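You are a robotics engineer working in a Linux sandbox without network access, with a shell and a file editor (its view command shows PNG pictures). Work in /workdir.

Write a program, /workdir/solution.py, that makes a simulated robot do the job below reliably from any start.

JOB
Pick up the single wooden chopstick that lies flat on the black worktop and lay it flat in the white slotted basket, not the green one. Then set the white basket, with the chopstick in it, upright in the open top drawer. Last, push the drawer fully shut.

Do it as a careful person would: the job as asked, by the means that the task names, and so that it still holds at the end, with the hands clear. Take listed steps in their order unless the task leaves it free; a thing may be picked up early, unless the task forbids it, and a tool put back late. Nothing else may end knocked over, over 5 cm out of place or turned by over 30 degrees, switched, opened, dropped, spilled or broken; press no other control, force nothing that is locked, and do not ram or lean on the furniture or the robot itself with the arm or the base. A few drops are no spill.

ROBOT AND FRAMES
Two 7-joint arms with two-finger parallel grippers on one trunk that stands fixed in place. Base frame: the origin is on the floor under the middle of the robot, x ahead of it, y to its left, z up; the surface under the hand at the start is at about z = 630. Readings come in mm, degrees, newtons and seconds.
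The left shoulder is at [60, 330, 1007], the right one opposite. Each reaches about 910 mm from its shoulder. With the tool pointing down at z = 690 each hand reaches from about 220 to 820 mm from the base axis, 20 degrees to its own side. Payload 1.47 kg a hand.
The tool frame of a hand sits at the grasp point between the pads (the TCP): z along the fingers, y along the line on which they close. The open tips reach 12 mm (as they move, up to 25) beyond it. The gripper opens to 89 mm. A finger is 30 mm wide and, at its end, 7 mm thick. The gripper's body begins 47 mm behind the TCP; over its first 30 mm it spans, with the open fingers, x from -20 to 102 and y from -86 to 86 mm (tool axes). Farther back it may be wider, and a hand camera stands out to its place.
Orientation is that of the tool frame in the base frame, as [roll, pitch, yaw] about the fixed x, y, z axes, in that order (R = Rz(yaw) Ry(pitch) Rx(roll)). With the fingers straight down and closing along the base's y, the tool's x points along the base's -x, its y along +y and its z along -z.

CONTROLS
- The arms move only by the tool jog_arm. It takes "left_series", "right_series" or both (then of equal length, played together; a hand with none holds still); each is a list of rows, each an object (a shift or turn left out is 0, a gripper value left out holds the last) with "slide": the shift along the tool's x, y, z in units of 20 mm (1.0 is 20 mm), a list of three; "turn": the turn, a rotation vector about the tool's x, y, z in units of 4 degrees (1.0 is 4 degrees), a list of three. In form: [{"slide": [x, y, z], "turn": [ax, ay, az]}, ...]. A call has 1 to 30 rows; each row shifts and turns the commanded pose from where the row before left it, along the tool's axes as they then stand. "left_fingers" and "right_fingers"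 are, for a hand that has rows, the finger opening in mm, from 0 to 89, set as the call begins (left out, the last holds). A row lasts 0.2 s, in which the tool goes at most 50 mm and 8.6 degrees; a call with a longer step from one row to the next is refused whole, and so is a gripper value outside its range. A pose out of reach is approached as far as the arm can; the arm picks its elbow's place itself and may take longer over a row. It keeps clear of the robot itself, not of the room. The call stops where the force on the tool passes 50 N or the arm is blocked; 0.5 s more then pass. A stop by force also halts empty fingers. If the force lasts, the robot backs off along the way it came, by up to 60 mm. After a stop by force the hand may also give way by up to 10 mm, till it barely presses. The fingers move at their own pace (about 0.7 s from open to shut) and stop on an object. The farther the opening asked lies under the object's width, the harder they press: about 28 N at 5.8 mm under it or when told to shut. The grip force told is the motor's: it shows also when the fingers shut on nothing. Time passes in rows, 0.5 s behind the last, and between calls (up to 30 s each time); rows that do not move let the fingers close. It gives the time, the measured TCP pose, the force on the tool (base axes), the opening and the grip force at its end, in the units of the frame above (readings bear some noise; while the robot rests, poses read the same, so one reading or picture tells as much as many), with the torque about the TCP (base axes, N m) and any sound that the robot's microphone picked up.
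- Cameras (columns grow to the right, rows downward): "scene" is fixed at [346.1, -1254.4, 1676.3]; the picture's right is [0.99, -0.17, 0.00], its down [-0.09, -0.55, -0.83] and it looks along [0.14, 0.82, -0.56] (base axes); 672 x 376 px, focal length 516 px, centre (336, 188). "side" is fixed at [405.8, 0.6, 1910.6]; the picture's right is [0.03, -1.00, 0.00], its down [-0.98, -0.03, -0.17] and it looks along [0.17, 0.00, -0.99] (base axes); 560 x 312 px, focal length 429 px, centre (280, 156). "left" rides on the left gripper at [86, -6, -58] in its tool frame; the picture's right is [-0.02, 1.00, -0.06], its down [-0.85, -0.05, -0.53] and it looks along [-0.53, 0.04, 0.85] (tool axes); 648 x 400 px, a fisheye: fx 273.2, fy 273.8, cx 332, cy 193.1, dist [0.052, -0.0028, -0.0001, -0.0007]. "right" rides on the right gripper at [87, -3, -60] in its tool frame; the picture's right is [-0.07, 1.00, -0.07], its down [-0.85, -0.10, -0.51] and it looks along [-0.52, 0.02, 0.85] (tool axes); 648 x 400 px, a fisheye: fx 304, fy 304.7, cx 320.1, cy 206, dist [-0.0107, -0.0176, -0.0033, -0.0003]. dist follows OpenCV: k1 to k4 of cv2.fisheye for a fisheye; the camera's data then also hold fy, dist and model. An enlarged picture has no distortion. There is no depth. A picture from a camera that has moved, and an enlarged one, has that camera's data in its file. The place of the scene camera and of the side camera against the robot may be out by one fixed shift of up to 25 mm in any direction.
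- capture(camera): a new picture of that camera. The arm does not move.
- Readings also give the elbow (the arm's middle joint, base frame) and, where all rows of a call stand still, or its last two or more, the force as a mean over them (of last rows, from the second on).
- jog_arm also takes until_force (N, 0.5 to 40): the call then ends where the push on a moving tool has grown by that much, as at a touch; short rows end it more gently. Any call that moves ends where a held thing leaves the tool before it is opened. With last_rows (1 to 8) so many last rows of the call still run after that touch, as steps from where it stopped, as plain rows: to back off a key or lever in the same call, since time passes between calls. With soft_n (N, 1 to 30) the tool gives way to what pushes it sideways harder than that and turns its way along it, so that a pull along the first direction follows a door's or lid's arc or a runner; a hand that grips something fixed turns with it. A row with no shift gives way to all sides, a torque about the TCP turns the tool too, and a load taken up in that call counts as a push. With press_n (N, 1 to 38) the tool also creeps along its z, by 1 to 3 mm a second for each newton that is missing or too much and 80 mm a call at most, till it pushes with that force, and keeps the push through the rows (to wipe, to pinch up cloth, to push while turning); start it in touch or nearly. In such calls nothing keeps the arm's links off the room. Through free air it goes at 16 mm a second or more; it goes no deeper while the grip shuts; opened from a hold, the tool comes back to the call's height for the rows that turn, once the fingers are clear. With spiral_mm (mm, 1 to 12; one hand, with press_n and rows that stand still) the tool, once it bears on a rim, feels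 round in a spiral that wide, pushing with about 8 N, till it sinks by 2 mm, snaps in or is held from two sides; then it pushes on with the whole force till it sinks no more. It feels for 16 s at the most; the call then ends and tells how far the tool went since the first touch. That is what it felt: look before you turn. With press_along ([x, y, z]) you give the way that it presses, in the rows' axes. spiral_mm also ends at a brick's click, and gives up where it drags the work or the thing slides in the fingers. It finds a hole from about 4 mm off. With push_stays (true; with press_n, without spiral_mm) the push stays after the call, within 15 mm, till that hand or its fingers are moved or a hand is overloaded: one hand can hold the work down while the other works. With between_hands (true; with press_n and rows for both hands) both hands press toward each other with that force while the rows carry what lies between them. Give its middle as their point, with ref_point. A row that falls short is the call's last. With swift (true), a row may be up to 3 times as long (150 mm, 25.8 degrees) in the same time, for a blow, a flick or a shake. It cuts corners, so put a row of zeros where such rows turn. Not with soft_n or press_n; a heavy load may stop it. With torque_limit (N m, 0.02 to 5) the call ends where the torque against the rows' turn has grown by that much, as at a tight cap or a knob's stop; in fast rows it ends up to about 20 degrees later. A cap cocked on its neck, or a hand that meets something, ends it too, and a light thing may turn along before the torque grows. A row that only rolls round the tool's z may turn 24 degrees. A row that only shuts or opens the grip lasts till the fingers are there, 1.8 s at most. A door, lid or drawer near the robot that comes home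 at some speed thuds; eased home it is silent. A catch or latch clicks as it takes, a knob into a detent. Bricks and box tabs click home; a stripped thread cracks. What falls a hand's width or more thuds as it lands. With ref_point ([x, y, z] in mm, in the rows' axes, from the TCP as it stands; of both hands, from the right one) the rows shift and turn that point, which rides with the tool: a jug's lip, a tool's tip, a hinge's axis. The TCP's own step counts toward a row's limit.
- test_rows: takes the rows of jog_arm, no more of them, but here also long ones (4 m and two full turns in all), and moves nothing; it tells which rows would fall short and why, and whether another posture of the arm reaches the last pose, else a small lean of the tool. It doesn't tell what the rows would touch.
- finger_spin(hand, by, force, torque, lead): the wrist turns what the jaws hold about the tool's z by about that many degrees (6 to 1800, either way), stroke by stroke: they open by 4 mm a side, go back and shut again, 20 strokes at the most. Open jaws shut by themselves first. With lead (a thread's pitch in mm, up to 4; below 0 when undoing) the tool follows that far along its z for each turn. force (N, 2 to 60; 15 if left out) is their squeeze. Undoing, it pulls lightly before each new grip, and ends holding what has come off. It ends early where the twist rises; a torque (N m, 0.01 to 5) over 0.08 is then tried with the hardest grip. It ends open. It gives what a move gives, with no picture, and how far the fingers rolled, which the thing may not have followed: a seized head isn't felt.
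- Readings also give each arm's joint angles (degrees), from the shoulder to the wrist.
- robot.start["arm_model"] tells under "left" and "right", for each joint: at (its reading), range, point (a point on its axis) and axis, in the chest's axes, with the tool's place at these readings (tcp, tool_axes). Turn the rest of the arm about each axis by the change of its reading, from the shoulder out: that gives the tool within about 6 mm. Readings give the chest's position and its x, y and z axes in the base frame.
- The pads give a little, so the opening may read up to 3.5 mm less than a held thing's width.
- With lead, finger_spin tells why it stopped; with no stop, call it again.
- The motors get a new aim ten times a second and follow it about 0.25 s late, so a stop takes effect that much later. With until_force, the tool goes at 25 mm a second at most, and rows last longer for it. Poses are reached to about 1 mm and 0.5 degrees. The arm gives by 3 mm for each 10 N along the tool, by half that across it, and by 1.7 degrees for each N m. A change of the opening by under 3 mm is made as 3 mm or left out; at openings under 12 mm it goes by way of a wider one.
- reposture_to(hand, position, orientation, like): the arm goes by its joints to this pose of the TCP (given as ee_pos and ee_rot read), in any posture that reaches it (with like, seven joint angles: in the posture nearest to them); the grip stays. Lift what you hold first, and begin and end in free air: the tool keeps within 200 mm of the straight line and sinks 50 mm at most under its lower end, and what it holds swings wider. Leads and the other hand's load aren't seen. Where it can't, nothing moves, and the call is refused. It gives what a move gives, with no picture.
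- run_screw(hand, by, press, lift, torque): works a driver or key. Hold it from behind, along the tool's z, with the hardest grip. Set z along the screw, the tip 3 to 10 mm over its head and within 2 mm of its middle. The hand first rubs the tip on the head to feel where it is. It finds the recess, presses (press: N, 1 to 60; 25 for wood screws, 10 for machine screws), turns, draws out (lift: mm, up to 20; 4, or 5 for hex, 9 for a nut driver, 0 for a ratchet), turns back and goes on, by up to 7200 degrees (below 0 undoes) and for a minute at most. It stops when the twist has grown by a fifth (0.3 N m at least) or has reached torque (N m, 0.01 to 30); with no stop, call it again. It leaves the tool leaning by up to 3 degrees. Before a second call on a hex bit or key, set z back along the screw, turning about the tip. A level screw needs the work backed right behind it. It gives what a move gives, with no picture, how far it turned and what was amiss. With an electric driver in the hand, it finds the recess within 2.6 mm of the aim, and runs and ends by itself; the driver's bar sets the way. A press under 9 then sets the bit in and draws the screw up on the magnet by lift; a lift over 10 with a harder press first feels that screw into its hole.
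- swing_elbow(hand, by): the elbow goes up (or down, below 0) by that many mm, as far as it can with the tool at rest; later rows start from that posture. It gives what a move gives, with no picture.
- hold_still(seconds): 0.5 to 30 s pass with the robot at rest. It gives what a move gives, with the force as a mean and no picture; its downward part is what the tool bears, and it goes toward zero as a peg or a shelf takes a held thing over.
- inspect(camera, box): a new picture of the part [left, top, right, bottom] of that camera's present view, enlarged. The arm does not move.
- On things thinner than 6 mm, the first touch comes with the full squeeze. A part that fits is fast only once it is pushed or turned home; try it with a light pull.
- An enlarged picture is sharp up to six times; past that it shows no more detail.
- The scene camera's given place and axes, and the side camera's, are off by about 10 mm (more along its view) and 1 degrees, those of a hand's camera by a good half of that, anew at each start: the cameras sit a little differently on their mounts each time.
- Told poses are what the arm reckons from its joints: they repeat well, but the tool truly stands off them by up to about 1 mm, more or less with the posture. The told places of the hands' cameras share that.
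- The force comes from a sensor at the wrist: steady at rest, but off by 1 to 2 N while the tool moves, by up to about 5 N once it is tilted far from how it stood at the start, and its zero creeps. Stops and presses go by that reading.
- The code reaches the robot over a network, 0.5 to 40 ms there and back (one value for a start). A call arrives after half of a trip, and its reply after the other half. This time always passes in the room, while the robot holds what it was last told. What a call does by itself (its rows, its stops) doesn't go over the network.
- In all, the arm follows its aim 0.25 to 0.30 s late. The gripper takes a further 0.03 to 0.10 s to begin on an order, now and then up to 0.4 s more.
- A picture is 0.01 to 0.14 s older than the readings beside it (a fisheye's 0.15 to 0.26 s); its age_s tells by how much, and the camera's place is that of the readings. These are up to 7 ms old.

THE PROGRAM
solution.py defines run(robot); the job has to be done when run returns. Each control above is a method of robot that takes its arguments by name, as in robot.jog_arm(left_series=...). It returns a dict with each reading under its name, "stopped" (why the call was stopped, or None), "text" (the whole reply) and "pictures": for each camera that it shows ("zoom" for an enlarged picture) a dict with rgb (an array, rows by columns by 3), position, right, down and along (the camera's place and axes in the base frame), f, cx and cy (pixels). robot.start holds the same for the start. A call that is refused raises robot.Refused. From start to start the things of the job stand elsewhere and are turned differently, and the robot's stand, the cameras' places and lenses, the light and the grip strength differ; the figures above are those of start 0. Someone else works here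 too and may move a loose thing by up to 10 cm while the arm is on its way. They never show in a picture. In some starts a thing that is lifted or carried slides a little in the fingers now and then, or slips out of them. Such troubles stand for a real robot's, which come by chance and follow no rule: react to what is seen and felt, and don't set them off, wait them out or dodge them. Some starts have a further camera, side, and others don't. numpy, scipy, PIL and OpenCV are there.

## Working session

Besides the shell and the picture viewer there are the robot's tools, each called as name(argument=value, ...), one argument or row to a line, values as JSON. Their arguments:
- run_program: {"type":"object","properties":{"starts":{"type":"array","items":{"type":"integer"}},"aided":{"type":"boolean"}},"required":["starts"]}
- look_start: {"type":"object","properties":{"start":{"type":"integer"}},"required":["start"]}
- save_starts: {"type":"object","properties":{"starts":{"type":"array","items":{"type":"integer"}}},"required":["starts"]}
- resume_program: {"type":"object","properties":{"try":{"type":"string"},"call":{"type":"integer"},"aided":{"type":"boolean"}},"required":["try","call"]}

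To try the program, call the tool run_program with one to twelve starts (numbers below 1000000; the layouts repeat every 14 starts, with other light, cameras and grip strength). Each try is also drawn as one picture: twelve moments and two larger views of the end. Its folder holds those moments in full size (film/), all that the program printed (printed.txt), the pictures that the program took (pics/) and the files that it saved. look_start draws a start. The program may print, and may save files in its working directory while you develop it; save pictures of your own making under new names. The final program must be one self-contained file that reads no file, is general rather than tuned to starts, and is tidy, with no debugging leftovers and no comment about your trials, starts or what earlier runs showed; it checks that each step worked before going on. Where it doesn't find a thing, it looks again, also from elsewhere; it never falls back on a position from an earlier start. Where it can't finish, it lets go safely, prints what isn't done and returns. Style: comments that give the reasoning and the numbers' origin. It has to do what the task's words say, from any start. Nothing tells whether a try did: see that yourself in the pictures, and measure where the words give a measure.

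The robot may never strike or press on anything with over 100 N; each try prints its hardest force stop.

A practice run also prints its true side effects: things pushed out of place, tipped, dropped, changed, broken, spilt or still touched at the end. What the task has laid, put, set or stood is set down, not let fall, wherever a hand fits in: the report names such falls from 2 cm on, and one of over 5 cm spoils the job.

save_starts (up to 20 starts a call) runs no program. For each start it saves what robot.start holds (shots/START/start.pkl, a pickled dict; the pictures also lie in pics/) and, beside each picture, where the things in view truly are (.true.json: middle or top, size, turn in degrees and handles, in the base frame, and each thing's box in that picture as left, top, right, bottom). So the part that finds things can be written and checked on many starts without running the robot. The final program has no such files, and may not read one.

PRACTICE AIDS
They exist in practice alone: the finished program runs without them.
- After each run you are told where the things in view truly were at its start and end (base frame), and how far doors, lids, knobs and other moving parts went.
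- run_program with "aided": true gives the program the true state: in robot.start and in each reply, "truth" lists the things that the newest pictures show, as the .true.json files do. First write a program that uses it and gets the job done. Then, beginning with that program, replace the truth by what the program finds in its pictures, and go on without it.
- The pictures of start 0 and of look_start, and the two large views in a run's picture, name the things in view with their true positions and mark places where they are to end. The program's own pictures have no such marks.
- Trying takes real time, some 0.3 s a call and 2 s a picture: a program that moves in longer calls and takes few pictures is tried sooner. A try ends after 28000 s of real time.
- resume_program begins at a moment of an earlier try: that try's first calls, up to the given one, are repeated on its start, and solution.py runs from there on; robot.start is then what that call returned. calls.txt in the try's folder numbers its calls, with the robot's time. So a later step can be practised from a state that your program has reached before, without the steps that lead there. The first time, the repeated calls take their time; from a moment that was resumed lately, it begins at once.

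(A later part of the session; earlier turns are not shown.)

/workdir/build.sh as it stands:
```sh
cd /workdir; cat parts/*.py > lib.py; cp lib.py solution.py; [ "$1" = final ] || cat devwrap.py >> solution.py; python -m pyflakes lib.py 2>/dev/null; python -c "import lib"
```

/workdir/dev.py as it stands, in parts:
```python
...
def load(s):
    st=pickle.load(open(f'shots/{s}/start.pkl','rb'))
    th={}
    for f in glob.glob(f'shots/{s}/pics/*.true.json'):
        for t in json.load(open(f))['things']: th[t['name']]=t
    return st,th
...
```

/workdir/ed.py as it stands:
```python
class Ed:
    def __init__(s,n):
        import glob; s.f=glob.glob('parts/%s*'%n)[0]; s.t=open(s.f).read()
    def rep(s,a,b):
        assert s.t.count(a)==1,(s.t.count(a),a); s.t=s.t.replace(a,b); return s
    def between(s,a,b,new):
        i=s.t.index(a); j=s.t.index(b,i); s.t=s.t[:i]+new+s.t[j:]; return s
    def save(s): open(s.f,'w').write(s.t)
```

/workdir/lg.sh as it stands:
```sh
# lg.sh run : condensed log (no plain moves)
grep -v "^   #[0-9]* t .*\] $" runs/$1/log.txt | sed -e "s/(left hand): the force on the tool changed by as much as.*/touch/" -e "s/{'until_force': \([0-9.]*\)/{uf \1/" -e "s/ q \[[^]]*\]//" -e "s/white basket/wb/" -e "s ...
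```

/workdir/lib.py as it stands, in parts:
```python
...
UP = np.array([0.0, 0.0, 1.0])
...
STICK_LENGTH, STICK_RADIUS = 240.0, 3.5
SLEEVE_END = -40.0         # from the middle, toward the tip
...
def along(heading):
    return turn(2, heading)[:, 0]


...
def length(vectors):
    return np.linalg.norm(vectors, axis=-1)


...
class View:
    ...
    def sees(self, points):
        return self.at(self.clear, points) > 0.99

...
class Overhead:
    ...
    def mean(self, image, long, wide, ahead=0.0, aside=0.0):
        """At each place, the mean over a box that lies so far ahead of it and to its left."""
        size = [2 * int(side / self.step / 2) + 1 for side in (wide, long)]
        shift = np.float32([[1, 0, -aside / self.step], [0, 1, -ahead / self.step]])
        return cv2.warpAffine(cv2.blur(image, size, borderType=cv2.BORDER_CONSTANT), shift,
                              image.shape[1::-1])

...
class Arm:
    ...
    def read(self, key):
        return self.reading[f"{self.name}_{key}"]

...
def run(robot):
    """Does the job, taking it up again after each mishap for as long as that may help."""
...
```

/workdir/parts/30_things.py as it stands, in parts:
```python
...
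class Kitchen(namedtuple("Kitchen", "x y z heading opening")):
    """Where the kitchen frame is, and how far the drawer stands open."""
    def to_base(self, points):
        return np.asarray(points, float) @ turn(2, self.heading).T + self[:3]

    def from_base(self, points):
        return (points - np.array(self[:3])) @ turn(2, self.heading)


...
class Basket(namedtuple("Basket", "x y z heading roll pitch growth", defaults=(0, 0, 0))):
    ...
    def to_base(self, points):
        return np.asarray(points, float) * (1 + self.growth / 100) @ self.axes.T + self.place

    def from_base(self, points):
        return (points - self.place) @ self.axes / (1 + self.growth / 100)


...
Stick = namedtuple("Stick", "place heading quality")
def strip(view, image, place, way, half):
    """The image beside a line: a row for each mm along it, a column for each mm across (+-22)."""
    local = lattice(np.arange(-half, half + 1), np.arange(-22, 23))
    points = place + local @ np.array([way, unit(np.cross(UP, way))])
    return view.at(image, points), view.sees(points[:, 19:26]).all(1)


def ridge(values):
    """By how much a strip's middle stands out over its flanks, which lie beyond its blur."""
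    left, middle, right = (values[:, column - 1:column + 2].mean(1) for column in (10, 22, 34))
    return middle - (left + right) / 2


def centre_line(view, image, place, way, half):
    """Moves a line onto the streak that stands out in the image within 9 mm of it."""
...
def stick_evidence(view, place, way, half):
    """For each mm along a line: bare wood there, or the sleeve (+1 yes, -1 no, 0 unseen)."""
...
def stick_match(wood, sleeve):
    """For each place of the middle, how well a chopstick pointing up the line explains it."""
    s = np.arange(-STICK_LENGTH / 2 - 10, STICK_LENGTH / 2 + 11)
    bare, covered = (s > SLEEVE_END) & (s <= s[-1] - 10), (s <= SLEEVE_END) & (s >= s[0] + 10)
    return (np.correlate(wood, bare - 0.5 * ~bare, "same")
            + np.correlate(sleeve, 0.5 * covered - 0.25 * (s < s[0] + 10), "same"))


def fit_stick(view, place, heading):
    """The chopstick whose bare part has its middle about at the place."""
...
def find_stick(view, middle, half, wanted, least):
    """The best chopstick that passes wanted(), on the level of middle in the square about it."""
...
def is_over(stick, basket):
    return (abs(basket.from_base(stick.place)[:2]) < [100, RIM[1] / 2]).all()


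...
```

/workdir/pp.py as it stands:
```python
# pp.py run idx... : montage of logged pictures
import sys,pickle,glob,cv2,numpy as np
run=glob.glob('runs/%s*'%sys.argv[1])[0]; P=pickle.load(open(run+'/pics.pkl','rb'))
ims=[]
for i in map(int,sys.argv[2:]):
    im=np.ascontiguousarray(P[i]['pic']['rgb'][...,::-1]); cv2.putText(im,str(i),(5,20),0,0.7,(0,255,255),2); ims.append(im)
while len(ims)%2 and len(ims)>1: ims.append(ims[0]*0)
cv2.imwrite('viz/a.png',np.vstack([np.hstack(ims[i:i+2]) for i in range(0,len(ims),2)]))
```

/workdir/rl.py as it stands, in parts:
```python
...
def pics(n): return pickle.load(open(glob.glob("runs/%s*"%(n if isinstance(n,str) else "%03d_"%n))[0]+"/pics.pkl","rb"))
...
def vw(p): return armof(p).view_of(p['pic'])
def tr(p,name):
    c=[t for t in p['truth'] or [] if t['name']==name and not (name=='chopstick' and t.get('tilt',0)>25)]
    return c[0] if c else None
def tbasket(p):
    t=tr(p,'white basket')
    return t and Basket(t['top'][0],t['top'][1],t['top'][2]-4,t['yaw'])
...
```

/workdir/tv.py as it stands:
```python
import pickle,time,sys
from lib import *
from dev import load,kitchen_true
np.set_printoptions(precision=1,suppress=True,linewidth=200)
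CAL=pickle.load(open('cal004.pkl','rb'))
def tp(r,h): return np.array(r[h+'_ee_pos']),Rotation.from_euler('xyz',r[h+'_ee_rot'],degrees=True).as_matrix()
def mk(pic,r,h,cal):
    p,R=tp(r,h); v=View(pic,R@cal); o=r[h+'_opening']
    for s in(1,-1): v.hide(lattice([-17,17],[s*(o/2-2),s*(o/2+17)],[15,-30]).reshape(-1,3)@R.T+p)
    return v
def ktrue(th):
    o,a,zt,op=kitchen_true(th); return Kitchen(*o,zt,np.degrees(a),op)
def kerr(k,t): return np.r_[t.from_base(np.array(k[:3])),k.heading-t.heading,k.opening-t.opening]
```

run_program(
  starts=[112,113,1114,1115,1116,1117,1118,1119,1120,1121,1122,1123],
)

```text
start 112: the program ran to its end; ended at 397 s after 237 calls; force stops 0; side effects: none; picture: runs/031_start112/film.png
truly, at the start (base frame, mm): chopstick middle [784.0, 301.0, 853.0], turned -28.0 degrees; white basket top [702.0, 18.0, 853.0], turned -99.0 degrees; slotted basket middle [706.0, 18.0, 874.0], turned -99.0 degrees; top drawer inside top [558.0, -400.0, 630.0], turned -96.0 degrees; top drawer middle [548.0, -399.0, 663.0], slid to 280.0 (shut 0.0, open 420.0)
truly, at the end (base frame, mm): chopstick middle [793.0, -352.0, 637.0], turned -97.0 degrees; slotted basket middle [789.0, -347.0, 653.0], turned -95.0 degrees; top drawer middle [826.0, -426.0, 663.0], slid to -0.0 (shut 0.0, open 420.0)
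truly, parts that move: top drawer slides from 0 (shut) to 420 (open) mm: 280 at the start, 0 to 280 on the way, -0 at the end; kitchen scale tare button slides from 0 (shut) to 2 (open) mm: -0 at the start, -0 to -0 on the way, -0 at the end; crockery cupboard door turns from 0 (shut) to 92 (open) degrees: 0 at the start, 0 to 0 on the way, 0 at the end
Trouble: the chopstick did not go down onto the basket's floor.
Trouble: the chopstick did not go down onto the basket's floor.
Done: the chopstick is in the white basket, and that is in the shut drawer.

start 113: the program ran to its end; ended at 183 s after 79 calls; force stops 0; side effects: none; picture: runs/031_start113/film.png
truly, at the start (base frame, mm): chopstick middle [803.0, 350.0, 845.0], turned 89.0 degrees; white basket top [731.0, 93.0, 845.0], turned -171.0 degrees; slotted basket middle [732.0, 89.0, 865.0], turned -171.0 degrees; top drawer inside top [586.0, -288.0, 621.0], turned -92.0 degrees; top drawer middle [575.0, -288.0, 655.0], slid to 280.0 (shut 0.0, open 420.0)
truly, at the end (base frame, mm): chopstick middle [814.0, -302.0, 629.0], turned -91.0 degrees; slotted basket middle [805.0, -299.0, 645.0], turned 88.0 degrees; top drawer middle [855.0, -297.0, 655.0], slid to -0.0 (shut 0.0, open 420.0)
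truly, parts that move: top drawer slides from 0 (shut) to 420 (open) mm: 280 at the start, 0 to 280 on the way, -0 at the end; kitchen scale tare button slides from 0 (shut) to 2 (open) mm: -0 at the start, -0 to -0 on the way, -0 at the end
Done: the chopstick is in the white basket, and that is in the shut drawer.

start 1114: the program ran to its end; ended at 164 s after 73 calls; force stops 0; side effects: none; picture: runs/031_start1114/film.png
truly, at the start (base frame, mm): chopstick middle [708.0, 196.0, 851.0], turned 164.0 degrees; white basket top [652.0, -79.0, 852.0], turned -85.0 degrees; slotted basket middle [656.0, -78.0, 872.0], turned -85.0 degrees; top drawer inside top [535.0, -276.0, 628.0], turned -95.0 degrees; top drawer middle [525.0, -275.0, 662.0], slid to 280.0 (shut 0.0, open 420.0)
truly, at the end (base frame, mm): chopstick middle [774.0, -276.0, 635.0], turned 85.0 degrees; slotted basket middle [766.0, -276.0, 652.0], turned -94.0 degrees; top drawer middle [804.0, -297.0, 662.0], slid to -0.0 (shut 0.0, open 420.0)
truly, parts that move: top drawer slides from 0 (shut) to 420 (open) mm: 280 at the start, 0 to 280 on the way, -0 at the end; kitchen scale tare button slides from 0 (shut) to 2 (open) mm: -0 at the start, -0 to -0 on the way, -0 at the end; middle drawer slides from 0 (shut) to 420 (open) mm: 0 at the start, 0 to 0 on the way, 0 at the end
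Done: the chopstick is in the white basket, and that is in the shut drawer.

start 1115: the program ran to its end; ended at 183 s after 84 calls; force stops 0; side effects: none; picture: runs/031_start1115/film.png
truly, at the start (base frame, mm): chopstick middle [360.0, 797.0, 846.0], turned -121.0 degrees; white basket top [531.0, 570.0, 847.0], turned -25.0 degrees; slotted basket middle [532.0, 573.0, 867.0], turned -25.0 degrees; top drawer inside top [653.0, 147.0, 623.0], turned -52.0 degrees; top drawer middle [644.0, 140.0, 657.0], slid to 304.0 (shut 0.0, open 420.0)
truly, at the end (base frame, mm): chopstick middle [820.0, 282.0, 630.0], turned 129.0 degrees; slotted basket middle [817.0, 279.0, 647.0], turned -51.0 degrees; top drawer middle [884.0, 327.0, 657.0], slid to -0.0 (shut 0.0, open 420.0)
truly, parts that move: top drawer slides from 0 (shut) to 420 (open) mm: 304 at the start, 0 to 304 on the way, -0 at the end; kitchen scale tare button slides from 0 (shut) to 2 (open) mm: -0 at the start, -0 to -0 on the way, -0 at the end; middle drawer slides from 0 (shut) to 420 (open) mm: 0 at the start, 0 to 0 on the way, 0 at the end
Done: the chopstick is in the white basket, and that is in the shut drawer.

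start 1116: the program ran to its end; ended at 164 s after 72 calls; force stops 0; side effects: none; picture: runs/031_start1116/film.png
truly, at the start (base frame, mm): chopstick middle [857.0, 317.0, 850.0], turned 178.0 degrees; white basket top [757.0, -104.0, 851.0], turned -32.0 degrees; slotted basket middle [759.0, -101.0, 871.0], turned -32.0 degrees; top drawer inside top [612.0, -300.0, 627.0], turned -89.0 degrees; top drawer middle [601.0, -300.0, 661.0], slid to 269.3 (shut 0.0, open 420.0)
truly, at the end (base frame, mm): chopstick middle [775.0, -300.0, 634.0], turned 92.0 degrees; slotted basket middle [765.0, -301.0, 651.0], turned -89.0 degrees; top drawer middle [870.0, -295.0, 661.0], slid to -0.0 (shut 0.0, open 420.0)
truly, parts that move: top drawer slides from 0 (shut) to 420 (open) mm: 269.3 at the start, 0 to 269.3 on the way, -0 at the end; kitchen scale tare button slides from 0 (shut) to 2 (open) mm: -0 at the start, -0 to -0 on the way, -0 at the end
Done: the chopstick is in the white basket, and that is in the shut drawer.

start 1117: the program ran to its end; ended at 168 s after 74 calls; force stops 0; side effects: none; picture: runs/031_start1117/film.png
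truly, at the start (base frame, mm): chopstick middle [763.0, 504.0, 845.0], turned -16.0 degrees; white basket top [749.0, -95.0, 845.0], turned -52.0 degrees; slotted basket middle [752.0, -92.0, 865.0], turned -52.0 degrees; top drawer inside top [594.0, -323.0, 621.0], turned -91.0 degrees; top drawer middle [583.0, -323.0, 655.0], slid to 280.0 (shut 0.0, open 420.0)
truly, at the end (base frame, mm): chopstick middle [821.0, -330.0, 629.0], turned -91.0 degrees; slotted basket middle [819.0, -328.0, 645.0], turned -91.0 degrees; top drawer middle [863.0, -328.0, 655.0], slid to -0.0 (shut 0.0, open 420.0)
truly, parts that move: top drawer slides from 0 (shut) to 420 (open) mm: 280 at the start, -0 to 280 on the way, -0 at the end; kitchen scale tare button slides from 0 (shut) to 2 (open) mm: -0 at the start, -0 to -0 on the way, -0 at the end; middle drawer slides from 0 (shut) to 420 (open) mm: 0 at the start, 0 to 0 on the way, 0 at the end
Done: the chopstick is in the white basket, and that is in the shut drawer.

start 1118: the program ran to its end; ended at 200 s after 85 calls; force stops 0; side effects: none; picture: runs/031_start1118/film.png
truly, at the start (base frame, mm): chopstick middle [850.0, 308.0, 855.0], turned 81.0 degrees; white basket top [768.0, 29.0, 855.0], turned 66.0 degrees; slotted basket middle [765.0, 31.0, 875.0], turned 66.0 degrees; top drawer inside top [603.0, -305.0, 631.0], turned -90.0 degrees; top drawer middle [593.0, -305.0, 665.0], slid to 261.6 (shut 0.0, open 420.0)
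truly, at the end (base frame, mm): chopstick middle [816.0, -226.0, 638.0], turned 88.0 degrees; slotted basket middle [797.0, -228.0, 655.0], turned 89.0 degrees; top drawer middle [854.0, -307.0, 665.0], slid to -0.0 (shut 0.0, open 420.0)
truly, parts that move: top drawer slides from 0 (shut) to 420 (open) mm: 261.6 at the start, 0 to 261.6 on the way, -0 at the end; kitchen scale tare button slides from 0 (shut) to 2 (open) mm: -0 at the start, -0 to -0 on the way, -0 at the end; middle drawer slides from 0 (shut) to 420 (open) mm: 0 at the start, 0 to 0 on the way, 0 at the end
Done: the chopstick is in the white basket, and that is in the shut drawer.

start 1119: the program ran to its end; ended at 178 s after 76 calls; force stops 0; side effects: none; picture: runs/031_start1119/film.png
truly, at the start (base frame, mm): chopstick middle [732.0, 389.0, 844.0], turned -57.0 degrees; white basket top [691.0, 204.0, 845.0], turned 171.0 degrees; slotted basket middle [690.0, 200.0, 865.0], turned 171.0 degrees; top drawer inside top [549.0, -307.0, 621.0], turned -88.0 degrees; top drawer middle [539.0, -307.0, 655.0], slid to 297.9 (shut 0.0, open 420.0)
truly, at the end (base frame, mm): chopstick middle [803.0, -226.0, 628.0], turned 92.0 degrees; slotted basket middle [787.0, -225.0, 645.0], turned 92.0 degrees; top drawer middle [836.0, -298.0, 655.0], slid to -0.0 (shut 0.0, open 420.0)
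truly, parts that move: top drawer slides from 0 (shut) to 420 (open) mm: 297.9 at the start, 0 to 297.9 on the way, -0 at the end; kitchen scale tare button slides from 0 (shut) to 2 (open) mm: -0 at the start, -0 to -0 on the way, -0 at the end
Done: the chopstick is in the white basket, and that is in the shut drawer.

start 1120: the program ran to its end; ended at 170 s after 77 calls; force stops 0; side effects: none; picture: runs/031_start1120/film.png
truly, at the start (base frame, mm): chopstick middle [784.0, 301.0, 853.0], turned -28.0 degrees; white basket top [702.0, 18.0, 853.0], turned -99.0 degrees; slotted basket middle [706.0, 18.0, 874.0], turned -99.0 degrees; top drawer inside top [558.0, -400.0, 630.0], turned -96.0 degrees; top drawer middle [548.0, -399.0, 663.0], slid to 280.0 (shut 0.0, open 420.0)
truly, at the end (base frame, mm): chopstick middle [793.0, -351.0, 637.0], turned -96.0 degrees; slotted basket middle [792.0, -347.0, 653.0], turned -95.0 degrees; top drawer middle [826.0, -426.0, 663.0], slid to -0.0 (shut 0.0, open 420.0)
truly, parts that move: top drawer slides from 0 (shut) to 420 (open) mm: 280 at the start, 0 to 280 on the way, -0 at the end; kitchen scale tare button slides from 0 (shut) to 2 (open) mm: -0 at the start, -0 to -0 on the way, -0 at the end; crockery cupboard door turns from 0 (shut) to 92 (open) degrees: 0 at the start, 0 to 0 on the way, 0 at the end
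Done: the chopstick is in the white basket, and that is in the shut drawer.

start 1121: the program ran to its end; ended at 230 s after 109 calls; force stops 0; side effects: none; picture: runs/031_start1121/film.png
truly, at the start (base frame, mm): chopstick middle [803.0, 350.0, 845.0], turned 89.0 degrees; white basket top [731.0, 93.0, 845.0], turned -171.0 degrees; slotted basket middle [732.0, 89.0, 865.0], turned -171.0 degrees; top drawer inside top [586.0, -288.0, 621.0], turned -92.0 degrees; top drawer middle [575.0, -288.0, 655.0], slid to 280.0 (shut 0.0, open 420.0)
truly, at the end (base frame, mm): chopstick middle [823.0, -298.0, 629.0], turned -90.0 degrees; slotted basket middle [803.0, -296.0, 645.0], turned 89.0 degrees; top drawer middle [855.0, -297.0, 655.0], slid to -0.0 (shut 0.0, open 420.0)
truly, parts that move: top drawer slides from 0 (shut) to 420 (open) mm: 280 at the start, 0 to 280 on the way, -0 at the end; kitchen scale tare button slides from 0 (shut) to 2 (open) mm: -0 at the start, -0 to -0 on the way, -0 at the end; middle drawer slides from 0 (shut) to 420 (open) mm: 0 at the start, 0 to 0 on the way, 0 at the end
Trouble: the left arm was stopped: stopped in row 7 (left hand): the held thing left the tool; the commanded pose is now the measured one.
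Done: the chopstick is in the white basket, and that is in the shut drawer.

start 1122: the program ran to its end; ended at 216 s after 99 calls; force stops 0; side effects: none; picture: runs/031_start1122/film.png
truly, at the start (base frame, mm): chopstick middle [170.0, 944.0, 844.0], turned -67.0 degrees; white basket top [379.0, 684.0, 845.0], turned 108.0 degrees; slotted basket middle [376.0, 683.0, 865.0], turned 108.0 degrees; top drawer inside top [657.0, 256.0, 621.0], turned -40.0 degrees; top drawer middle [650.0, 248.0, 655.0], slid to 280.0 (shut 0.0, open 420.0); kitchen scale tare button middle [228.0, 966.0, 860.0], slid to -0.0 (shut 0.0, open 2.0)
truly, at the end (base frame, mm): chopstick middle [785.0, 397.0, 628.0], turned 142.0 degrees; slotted basket middle [767.0, 379.0, 645.0], turned -39.0 degrees; top drawer middle [830.0, 462.0, 655.0], slid to -0.0 (shut 0.0, open 420.0)
truly, parts that move: top drawer slides from 0 (shut) to 420 (open) mm: 280 at the start, 0 to 280 on the way, -0 at the end; kitchen scale tare button slides from 0 (shut) to 2 (open) mm: -0 at the start, -0 to -0 on the way, -0 at the end
Trouble: the basket slid too far in the fingers.
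Done: the chopstick is in the white basket, and that is in the shut drawer.

start 1123: the program ran to its end; ended at 170 s after 75 calls; force stops 0; side effects: none; picture: runs/031_start1123/film.png
truly, at the start (base frame, mm): chopstick middle [773.0, 308.0, 848.0], turned 27.0 degrees; white basket top [711.0, -12.0, 849.0], turned 65.0 degrees; slotted basket middle [708.0, -10.0, 869.0], turned 65.0 degrees; top drawer inside top [518.0, -257.0, 625.0], turned -93.0 degrees; top drawer middle [507.0, -256.0, 659.0], slid to 307.2 (shut 0.0, open 420.0)
truly, at the end (base frame, mm): chopstick middle [776.0, -273.0, 632.0], turned -94.0 degrees; slotted basket middle [770.0, -270.0, 649.0], turned 88.0 degrees; top drawer middle [814.0, -270.0, 659.0], slid to -0.0 (shut 0.0, open 420.0)
truly, parts that move: top drawer slides from 0 (shut) to 420 (open) mm: 307.2 at the start, 0 to 307.2 on the way, -0 at the end; kitchen scale tare button slides from 0 (shut) to 2 (open) mm: -0 at the start, -0 to -0 on the way, -0 at the end; crockery cupboard door turns from 0 (shut) to 92 (open) degrees: 0 at the start, 0 to 0 on the way, 0 at the end; middle drawer slides from 0 (shut) to 420 (open) mm: 0 at the start, 0 to 0 on the way, 0 at the end
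Done: the chopstick is in the white basket, and that is in the shut drawer.
```

```bash
cd /workdir && cp -r parts keep/parts_031; python ev.py 031; sh lg.sh 031_start112 170 | sed -n 1,48p
```

```text
031_start1114 H(-20,-1,0)r0 t2 1 0 t0 1 B(90,1,0,0) d3/0 d0/0 d1/0 t1 click
031_start1115 H(0,-1,0)r0 t6 H(0,-1,0)r0 t0 2 1 t-0 1 B(270,-1,0,0) d2/0 d1/0 d0/0 t-0 click
031_start1116 H(-28,-1,-40)r0 t1 -40 -39 t-0 -40.5 B(0,-1,0,0) d2/1 d1/0(q0.59) d0/1 t-1 click
031_start1117 H(-20,1,-80)r0 t4 -79.5 -79 t-0 -79.5 B(90,1,-20,-20) d2/0 d1/0(q0.60) d1/0 t0 click
031_start1118 t0 nudge_stick H(0,1,-80)r-5.5 t-0 t0 -79.5 -78.5 t-0 -79.5 B(90,1,-20,0) d2/0 d0/1 d1/0 t-0 click
031_start1119 H(0,-1,0)r0 t-1 2 2 t-0 2 B(90,1,0,0) d3/1 d1/0 d1/0 t1 click
031_start112 H(-28,-1,-20)r0 t5 H(-28,-1,-20)r0 t0 -19 -19 t15 -16.5 -15.5 t14 -15.5 -16 t14 -16.5 -16 t14 -16 -16.5 t14 -15.5 -16 t13 -17 t-0 [the chopstick did not go down onto the basket's fl] H(-28,-1,-40)r0 t0 -41 -39.5 t20 -34.5 -33.5 t19 -33.5 -33.5 t18 -33.5 -33 t18 -34 -33.5 t19 -33.5 -33 t18 -33.5 t-1 [the chopstick did not go down onto the basket's fl] H(0,1,-80)r0 t-0 -78.5 -78 t-0 -78 B(90,1,0,-20) d3/0 d1/0 d0/1 t-1 click
031_start1120 H(0,1,-80)r0 t2 -79 -78.5 t-0 -78 B(90,1,0,-20) d3/1 d1/0 d0/1 t-0 click
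031_start1121 H(0,1,-80)r-11.0 t3 t0 -82.5 -82.5 t2 -83 B(270,1,-20,-20) d2/1 [ row 7 (left hand): the held thing left the tool; ] B(270,1,0,-20) d3/0 d6/1 d1/0 t-1 click
031_start1122 H(0,-1,0)r0 t4 -2 -1.50 t0 -1.50 B(270,1,0,0) d13/1 t13 [the basket slid too far in the fingers] B(90,-1,0,0) d3/0 d13/0 d1/0 t-2 click
031_start1123 H(0,1,-80)r0 t4 -81 -80.5 t-0 -81.5 B(90,1,0,0) d1/0 d1/0 d1/0 t0 click
031_start113 H(0,1,-80)r-11.0 t-0 t0 -80 -80 t2 -80 B(270,1,-20,-20) d4/0 d1/0 d1/0 t0 click
camera_shift -> [-0.8  1.5  1.8]
camera_shift -> [-3.8 -0.2 -4.8]
find_kitchen -> Kitchen(573.2,-396.6,845.0,-5.2,280.7)
basket_is_stowed -> False
best_arm -> Choice(38.5,None,None)
   #5 PIC 0 tilt ()
camera_shift -> [-0.2  1.5  1.5]
find_white_basket -> B(704.4,16.8,845.4,81.1,,1.73) q 0.84
find_stick -> Stick([857.7 264.5 848.5],152.0,0.75)
best_arm -> Choice(2.99,Pose([837.2 275.4 874.1],332.0,0,-28),StickGrip(-28,-1,-20))
   #8 PIC 1 tilt ()
find_stick -> Stick([857.6 262.2 848.5],152.1,0.74)
hover_over_stick -> (StickGrip(-28,-1,-20),Choice(0.03,Pose([837.2 273.3 874.1],331.8,0,-28),22.0))
   #12 t 32.6 l 30 {uf 3.0} [837.1 273.4 879.1] F [ 0.3  0.1 -0.4] o 21.9 {'stopped': 'row 22 touch
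touch_down -> 5.0
   #16 PIC 2 tilt ()
find_stick -> Stick([857.6 262.2 853.5],152.3,0.74)
hover_over_stick -> (StickGrip(-28,-1,-20),Choice(0.05,Pose([837.2 273.3 879.1],331.8,0,-28),22.0))
   #20 t 45.1 l 21 {uf 3.0} [836.7 274.5 879.4] F [ 0.2  0.2 -0.3] o 22.5 {'stopped': 'row 16 touch
touch_down -> 0.30
pinch_stick -> None 850.3 5.7
   #25 PIC 3 tilt ()
held_offset -> -19.0
   #28 PIC 4 tilt ()
held_offset -> -19.0
see_basket -> True B(702.6,17.1,850.3,81.2,,0.48) q 0.83
   #31 t 61.8 l 3 {uf 5.0} [706.2  39.2 897.9] F [-0.4  0.4 -0.1] o 5.7 {'stopped': 'row 3 touch
touch_down -> 15.0
   #33 PIC 5 tilt ()
held_offset -> -16.5
   #37 PIC 6 tilt ()
held_offset -> -15.5
see_basket -> True B(702.5,17.4,850.3,81.2,,0.42) q 0.83
   #40 t 71.7 l 4 {uf 5.0} [705.   35.9 897.1] F [-0.4  0.6 -0.2] o 5.7 {'stopped': 'row 4 touch
touch_down -> 14.2
   #42 PIC 7 tilt ()
held_offset -> -15.5
   #46 PIC 8 tilt ()
held_offset -> -16.0
see_basket -> True B(702.7,17.6,850.3,81.1,,0.53) q 0.81
   #49 t 81.9 l 4 {uf 5.0} [705.3  37.  897.3] F [-0.3  0.5 -0.2] o 5.7 {'stopped': 'row 4 touch
touch_down -> 14.4
   #51 PIC 9 tilt ()
held_offset -> -16.5
   #55 PIC 10 tilt ()
held_offset -> -16.0
see_basket -> True B(702.7,17.7,850.3,81.2,,0.46) q 0.82
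   #58 t 91.9 l 3 {uf 5.0} [706.4  36.4 896.9] F [-0.4  0.3 -0.1] o 5.7 {'stopped': 'row 3 touch
```

```bash
cd /workdir && python pp.py 031_start112 0 1 3 5; cat rl.py; cat t11.py | head -40
```

```text
# helpers on logged runs
import glob,pickle,sys,time
from lib import *
import lib
np.set_printoptions(precision=1,suppress=True,linewidth=200)
def pics(n): return pickle.load(open(glob.glob("runs/%s*"%(n if isinstance(n,str) else "%03d_"%n))[0]+"/pics.pkl","rb"))
def armof(p):
    a=Arm.__new__(Arm); a.name=p['cam']; a.reading=p['r']; a.camera_shift=p['cal'][a.name]; a.side=1 if a.name=='left' else -1
    a.shoulder=np.array([60,330*a.side,1007.]); return a
def vw(p): return armof(p).view_of(p['pic'])
def tr(p,name):
    c=[t for t in p['truth'] or [] if t['name']==name and not (name=='chopstick' and t.get('tilt',0)>25)]
    return c[0] if c else None
def tbasket(p):
    t=tr(p,'white basket')
    return t and Basket(t['top'][0],t['top'][1],t['top'][2]-4,t['yaw'])
def draw(v,pts,col=(0,0,255),im=None,z=2):
    if im is None: im=cv2.resize(np.clip(v.rgb[...,::-1],0,255).astype(np.uint8),None,fx=z,fy=z)
    for x,y in v.project(pts): cv2.circle(im,(int(z*x+z/2),int(z*y+z/2)),2,col,-1)
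    return im
from rl import *
import tv
def items(pat):
    if pat=='004':
        for d in sorted(glob.glob('runs/004_*')):
            s=int(d.split('start')[1]); st,th=tv.load(s); T=tv.ktrue(th); S=pickle.load(open(d+'/probe.pkl','rb'))
            for k in ('survey','chop0'): yield d[5:]+k,tv.mk(S[k]['pic'],S[k]['r'],'left',tv.CAL[s,'left']),th['chopstick'],T
        return
    for d in sorted(glob.glob('runs/%s*/pics.pkl'%pat)):
        for i,p in enumerate(pickle.load(open(d,'rb'))):
            c=tr(p,'chopstick')
            if p['r'][p['cam']+'_opening']<80: break
            if c: yield d[5:-9]+':%d'%i,vw(p),c,Kitchen(*p['kitchen'])._replace(z=c['centre'][2]-3.3)
for pat in sys.argv[1:]:
  for n,v,c,K in items(pat):
    f=find_stick(v,K.to_base([150,480,0]),480,lambda s:31<K.from_base(s.place)[0]<600,0.2)
    vis=v.sees(np.array(c['centre'])+np.arange(-120,121,10)[:,None]*along(c['yaw'])).mean()
    if f: e=(f.place-c['centre'])@turn(2,c['yaw']); e[2]=wrap(f.heading-c['yaw'])
    if not f or f.quality<0.8 or abs(e).max()>3.5: print(n,'vis%.1f'%vis,f and ('q%.2f'%f.quality,e))
```

View /workdir/viz/a.png

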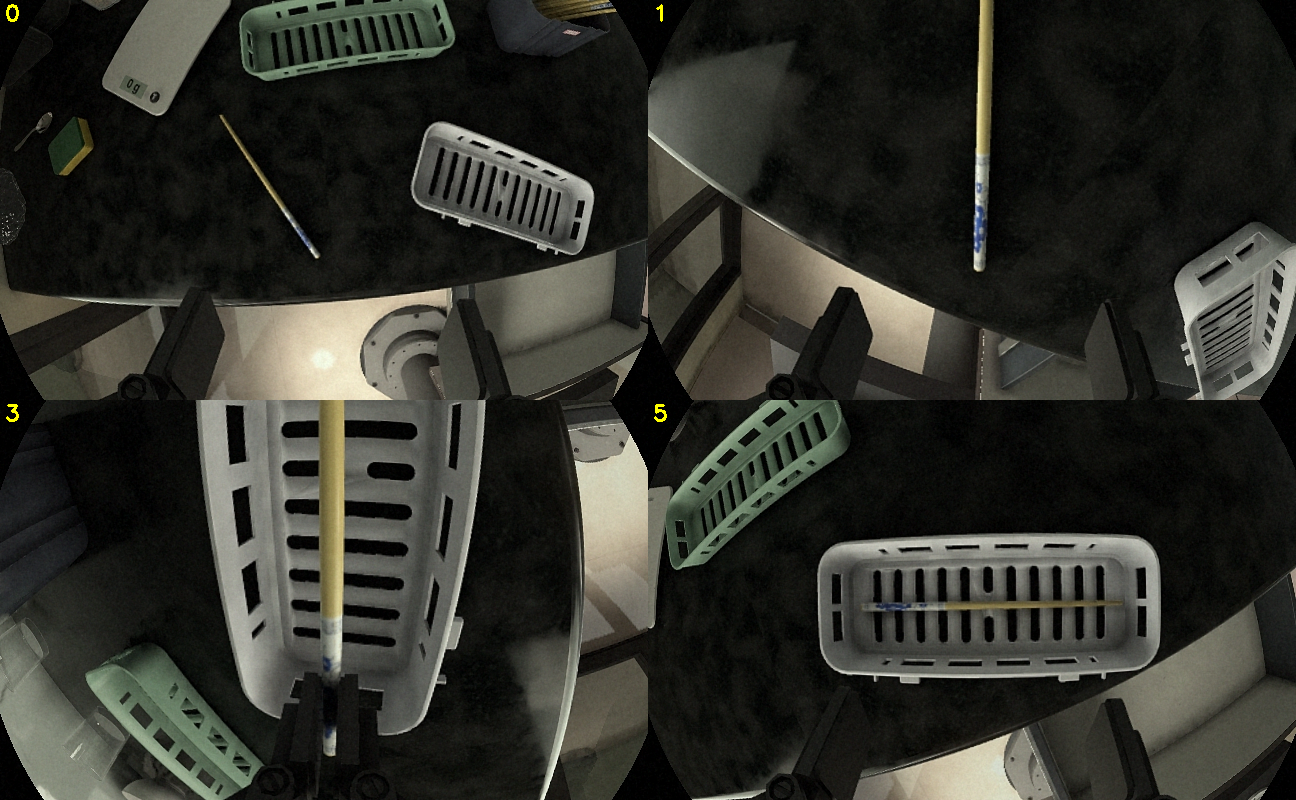

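```bash
cd /workdir && sed -i "s/run=glob.glob('runs\/%s\*'%sys.argv\[1\])\[0\]/run=sorted(glob.glob('runs\/%s*'%sys.argv[1]))[0]/" pp.py && python pp.py 031_start112 0 1 3 5; python - <<'EOF'
from rl import *
P=pickle.load(open('runs/031_start112/pics.pkl','rb'))
for i in (0,1):
    v=vw(P[i]); place=np.array([785,301,848.5]); way=along(-28)
    place,way=centre_line(v,v.log,place,way,115)
    red=ridge(strip(v,v.redness,place,way,220)[0]); light=ridge(strip(v,v.log,place,way,220)[0]); w,s=stick_evidence(v,place,way,220)
    for n,a in (('s',np.arange(-220,221)/100),('red',red),('light',light),('wood',w),('sleeve',s)): print('%6s'%n,' '.join('%4d'%(100*x) for x in a[::15]))
    print(v.rgb[v.clear>0].mean(0))
EOF
```

```text
     s -220 -204 -190 -175 -160 -145 -130 -114 -100  -85  -70  -55  -40  -25  -10    5   20   35   50   65   80   95  110  125  140  155  170  185  200  215
   red   -2    0    1    0   -1    1   -2    0    0  -27   -3   -1   30   41   49   47   39   37   34   36   35   43   41    5   -6   -5    0    0    8    1
 light   -1    7    3    6   -2  -28   -4    3  -12  138  168  187  153  162  202  190  138  138  122  121  121  135  138    4   -4  -18   -7    2    5    0
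  wood    0    0    0    0    0    0    0    0    0    0    0    0  100  100  100  100  100  100  100  100  100  100  100 -100 -100 -100 -100 -100 -100 -100
sleeve    0    0    0    0    0    0    0    0    0    0    0    0 -100 -100 -100 -100 -100 -100 -100 -100 -100 -100 -100  -82  -15  -30 -100  -90  -78  -96
[54.9 55.5 52.2]
     s -220 -204 -190 -175 -160 -145 -130 -114 -100  -85  -70  -55  -40  -25  -10    5   20   35   50   65   80   95  110  125  140  155  170  185  200  215
   red    0    0    0    0    0    0    0    0    0    0    0    0    0   40   50   52   45   50   49   52   49   52   53    0    6   -7   -3   -2    5   -2
 light    0    0    0    0    0    0    0    0    0    0    0    0    0  170  205  184  144  135  131  140  143  173  163    2   -1   -4  -19   -1    3    8
  wood    0    0    0    0    0    0    0    0    0    0    0    0    0  100  100  100  100  100  100  100  100  100  100 -100 -100 -100 -100 -100 -100 -100
sleeve    0    0    0    0    0    0    0    0    0    0    0    0    0 -100 -100 -100 -100 -100 -100 -100 -100 -100 -100  -89 -100   -8  -60  -64  -86  -64
[47.6 48.5 45.3]
```

View /workdir/viz/a.png

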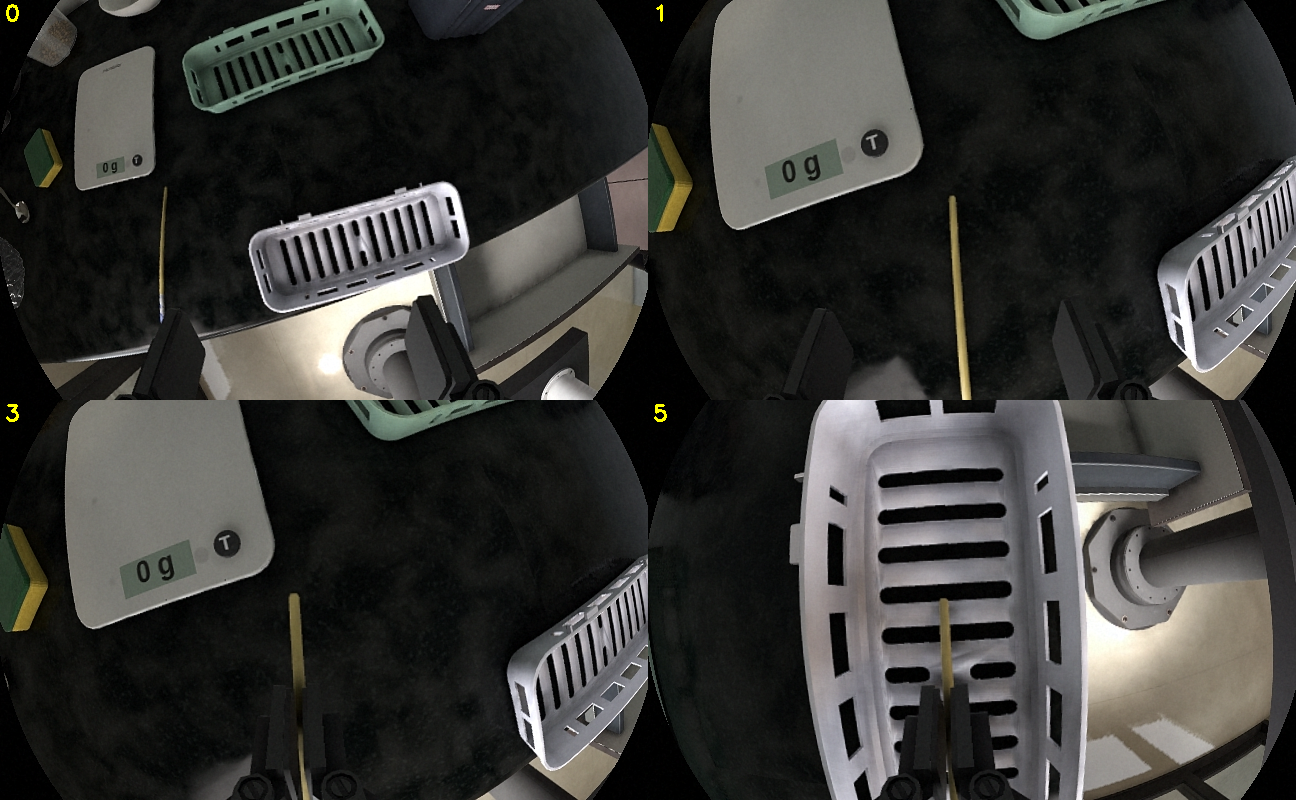

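```bash
cd /workdir && cat > t22.py <<'EOF'
# margin of the true direction over the reversed one, by weight of the sleeve evidence
from rl import *
from multiprocessing import Pool
cv2.setNumThreads(1)
W=(0.5,0.7,0.85,1.0)
def match(wood,sleeve,w):
    s = np.arange(-130,131)
    bare, covered = (s > SLEEVE_END) & (s <= 120), (s <= SLEEVE_END) & (s >= -120)
    return (np.correlate(wood, bare - 0.5 * (abs(s)>120)-(1-w)*covered, "same") + np.correlate(sleeve, w * covered - 0.25 * (s < -120), "same"))
def job(run):
    out=[]
    try: P=pickle.load(open(run+'/pics.pkl','rb'))
    except Exception: return out
    for i,p in enumerate(P):
        if 'cal' not in p: continue
        c=tr(p,'chopstick')
        if run.endswith('031_start112') and i<2: c=dict(centre=[785,301,849],yaw=-28)
        if not c or p['r'][p['cam']+'_opening']<80: continue
        v=vw(p); pl=np.array(c['centre'],float); way=along(c['yaw'])
        vis=v.sees(pl+np.arange(-40,121,10)[:,None]*way).mean()
        if vis<0.6 or length(v.place-pl)>520: continue
        b=tbasket(p); inb=bool(b and is_over(Stick(pl,0,0),b))
        place,way=centre_line(v,v.redness,pl+40*way,way,70)
        wood,sl=stick_evidence(v,place,way,260)
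        if wood[190:330].sum()<70: continue
        r=[]
        for w in W:
            a,z=match(wood,sl,w),match(wood[::-1],sl[::-1],w)
            r.append((a.max()/240,(a.max()-z.max())/240,np.flatnonzero(a>a.max()-0.5).mean()-220))
        out.append((run[5:],i,inb,np.array(r)))
    return out
if __name__=='__main__':
    R=sum(Pool(4).map(job,sorted(glob.glob('runs/0[123]*'))),[])
    for inb in (False,True):
        A=np.array([r[3] for r in R if r[2]==inb]); print('in basket',inb,len(A))
        for k,w in enumerate(W): print(w,'q',np.percentile(A[:,k,0],[0,5,50]).round(2).tolist(),'margin',np.percentile(A[:,k,1],[0,2,5,10,50]).round(2).tolist(),'neg',(A[:,k,1]<0).sum(),'err',np.percentile(abs(A[:,k,2]),[50,95]))
    np.set_printoptions(precision=2)
    for r in R:
        if r[3][2:,1].min()<0.04: print(r[:3],r[3][:,0],r[3][:,1])
EOF
python t22.py | head -70
```

```text
in basket False 152
0.5 q [0.45, 0.49, 0.88] margin [-0.07, -0.01, 0.03, 0.09, 0.25] neg 4 err [ 2.2 17. ]
0.7 q [0.35, 0.39, 0.88] margin [0.03, 0.04, 0.05, 0.06, 0.33] neg 0 err [ 2.  17.5]
0.85 q [0.28, 0.33, 0.87] margin [-0.01, -0.01, -0.0, 0.02, 0.38] neg 8 err [ 2.  17.5]
1.0 q [0.21, 0.26, 0.87] margin [-0.07, -0.06, -0.05, -0.02, 0.44] neg 18 err [ 2.  17.5]
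in basket True 215
0.5 q [0.54, 0.72, 0.91] margin [-0.04, -0.03, -0.03, 0.02, 0.19] neg 21 err [1.5 6.1]
0.7 q [0.53, 0.72, 0.87] margin [-0.0, 0.04, 0.05, 0.07, 0.25] neg 1 err [1.5 5. ]
0.85 q [0.53, 0.7, 0.85] margin [-0.01, 0.08, 0.1, 0.11, 0.29] neg 1 err [1.  4.8]
1.0 q [0.52, 0.67, 0.82] margin [-0.01, 0.08, 0.14, 0.16, 0.34] neg 1 err [1.  4.6]
('025_start32', 19, False) [0.45 0.35 0.28 0.21] [ 0.09  0.05  0.01 -0.04]
('025_start32', 21, False) [0.49 0.39 0.33 0.26] [ 0.1   0.04 -0.01 -0.06]
('025_start32', 23, False) [0.5  0.41 0.35 0.28] [ 0.1   0.05 -0.   -0.06]
('025_start32', 25, False) [0.45 0.37 0.3  0.23] [ 0.09  0.07  0.03 -0.02]
('025_start32', 27, False) [0.5  0.41 0.35 0.28] [ 0.11  0.06  0.01 -0.04]
('025_start32', 29, False) [0.5  0.4  0.34 0.27] [ 0.1   0.04 -0.01 -0.06]
('025_start32', 31, False) [0.45 0.36 0.29 0.22] [ 0.09  0.07  0.02 -0.02]
('025_start32', 33, False) [0.48 0.38 0.31 0.25] [ 0.1   0.05 -0.   -0.06]
('025_start32', 35, False) [0.49 0.4  0.33 0.26] [ 0.1   0.04 -0.01 -0.07]
('025_start32', 37, False) [0.45 0.36 0.29 0.22] [ 0.08  0.06  0.02 -0.03]
('025_start32', 39, False) [0.51 0.42 0.36 0.3 ] [ 0.11  0.07  0.02 -0.03]
('025_start32', 41, False) [0.48 0.39 0.33 0.26] [ 0.09  0.04 -0.01 -0.07]
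('025_start32', 43, False) [0.46 0.38 0.31 0.25] [ 0.1   0.08  0.04 -0.  ]
('025_start32', 45, False) [0.49 0.4  0.34 0.27] [ 0.1   0.05 -0.   -0.06]
('025_start32', 47, False) [0.5  0.41 0.35 0.28] [ 0.1   0.06  0.01 -0.04]
('025_start32', 49, False) [0.45 0.36 0.29 0.23] [ 0.09  0.06  0.01 -0.03]
('025_start32', 51, False) [0.5  0.41 0.34 0.28] [ 0.1   0.05  0.   -0.05]
('025_start32', 53, False) [0.49 0.4  0.34 0.27] [ 0.09  0.05 -0.   -0.06]
('026_start36', 5, True) [0.8  0.79 0.78 0.78] [-0.   -0.   -0.01 -0.01]
```

```bash
cd /workdir && cat > e36.py <<'EOF'
from ed import Ed
Ed('30').between('def stick_match(','def fit_stick(','''def stick_match(wood, sleeve):
    """For each place of the middle, how well a chopstick pointing up the line explains it.

    The mere lack of wood says little for the sleeve, or the bare worktop beyond the tip would
    pass for a sleeve that is out of sight.  For 10 beyond each end there should be neither.
    """
    half = STICK_LENGTH / 2
    s = np.arange(-half - 10, half + 11)
    beyond = abs(s) > half
    bare, covered = (s > SLEEVE_END) & ~beyond, (s <= SLEEVE_END) & ~beyond
    return (np.correlate(wood, bare - 0.15 * covered - 0.5 * beyond, "same")
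            + np.correlate(sleeve, 0.85 * covered - 0.25 * (s < -half), "same"))


''').save()
Ed('10').rep("STICK_FOUND = 0.72         # share of it borne out; other lines come to 0.55 at the most",
"STICK_FOUND = 0.72         # share of it borne out: more than its bare wood alone comes to").save()
Ed('60').rep('''        for _ in range(6):
            lay = ''','''        for _ in range(4):
            lay = ''').save()
EOF
python e36.py; sh build.sh; cat > t23.py <<'EOF'
# survey search on first pictures of all runs: quality, and difference from the logged result
from rl import *
import re
from multiprocessing import Pool
cv2.setNumThreads(1)
def job(run):
    try: P=pickle.load(open(run+'/pics.pkl','rb')); L=open(run+'/log.txt').read().split('\n')
    except Exception: return []
    out=[]; last=None
    for l in L:
        m=re.search(r'PIC (\d+)',l)
        if m: last=int(m[1])
        m=re.match(r'find_stick -> Stick\(\[(.*?)\],(.*?),(.*?)\)',l)
        if m:
            pl=np.array(m[1].split(),float); v=vw(P[last]); K=Kitchen(*P[last]['kitchen'])
            mid=K.to_base([150,480,0]) if last==0 else pl-3.5*UP
            f=find_stick(v,mid,480 if last==0 else 200,lambda s:last>0 or 31<K.from_base(s.place)[0]<600,0.3)
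            out.append((run[5:],last,pl[2]<700,float(m[3]),f and round(f.quality,2),f and round(float(length(f.place-pl)),1)))
    return out
if __name__=='__main__':
    R=sum(Pool(4).map(job,sorted(sum((glob.glob('runs/%s*'%a) for a in sys.argv[1:]),[]))),[])
    print(len(R),'survey q',sorted(float(r[4]) for r in R if r[1]==0)[:8],'drawer q',sorted(float(r[4]) for r in R if r[2])[:8])
    for r in R:
        if not r[4] or r[4]<0.6 or r[5]>3: print(r)
EOF
python t23.py 031 030 024 022
```

```text
206 survey q [0.65, 0.67, 0.71, 0.81, 0.82, 0.84, 0.88, 0.88] drawer q [0.68, 0.78, 0.78, 0.78, 0.79, 0.79, 0.8, 0.8]
('022_start12', 2, np.False_, 0.58, np.float64(0.58), 0.0)
('022_start12', 3, np.False_, 0.56, np.float64(0.56), 0.3)
('022_start12', 5, np.False_, 0.58, np.float64(0.58), 0.1)
('022_start14', 0, np.False_, 0.74, np.float64(0.67), 80.0)
('022_start16', 0, np.False_, 1.02, np.float64(1.02), 6.6)
('024_start12', 2, np.False_, 0.59, np.float64(0.59), 0.3)
('024_start12', 3, np.False_, 0.55, np.float64(0.55), 0.1)
('030_start110', 2, np.False_, 0.58, np.float64(0.58), 0.1)
('031_start1115', 0, np.False_, 1.02, np.float64(1.01), 3.2)
('031_start112', 0, np.False_, 0.75, np.float64(0.71), 81.5)
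('031_start112', 1, np.False_, 0.74, np.float64(0.66), 81.0)
('031_start112', 2, np.False_, 0.74, np.float64(0.66), 81.0)
('031_start112', 16, np.False_, 0.77, np.float64(0.73), 81.0)
('031_start112', 17, np.False_, 0.77, np.float64(0.72), 80.5)
('031_start112', 31, np.False_, 0.79, np.float64(0.72), 80.6)
('031_start1120', 0, np.False_, 0.72, np.float64(0.65), 81.6)
('031_start113', 1, np.False_, 0.59, np.float64(0.59), 0.1)
```

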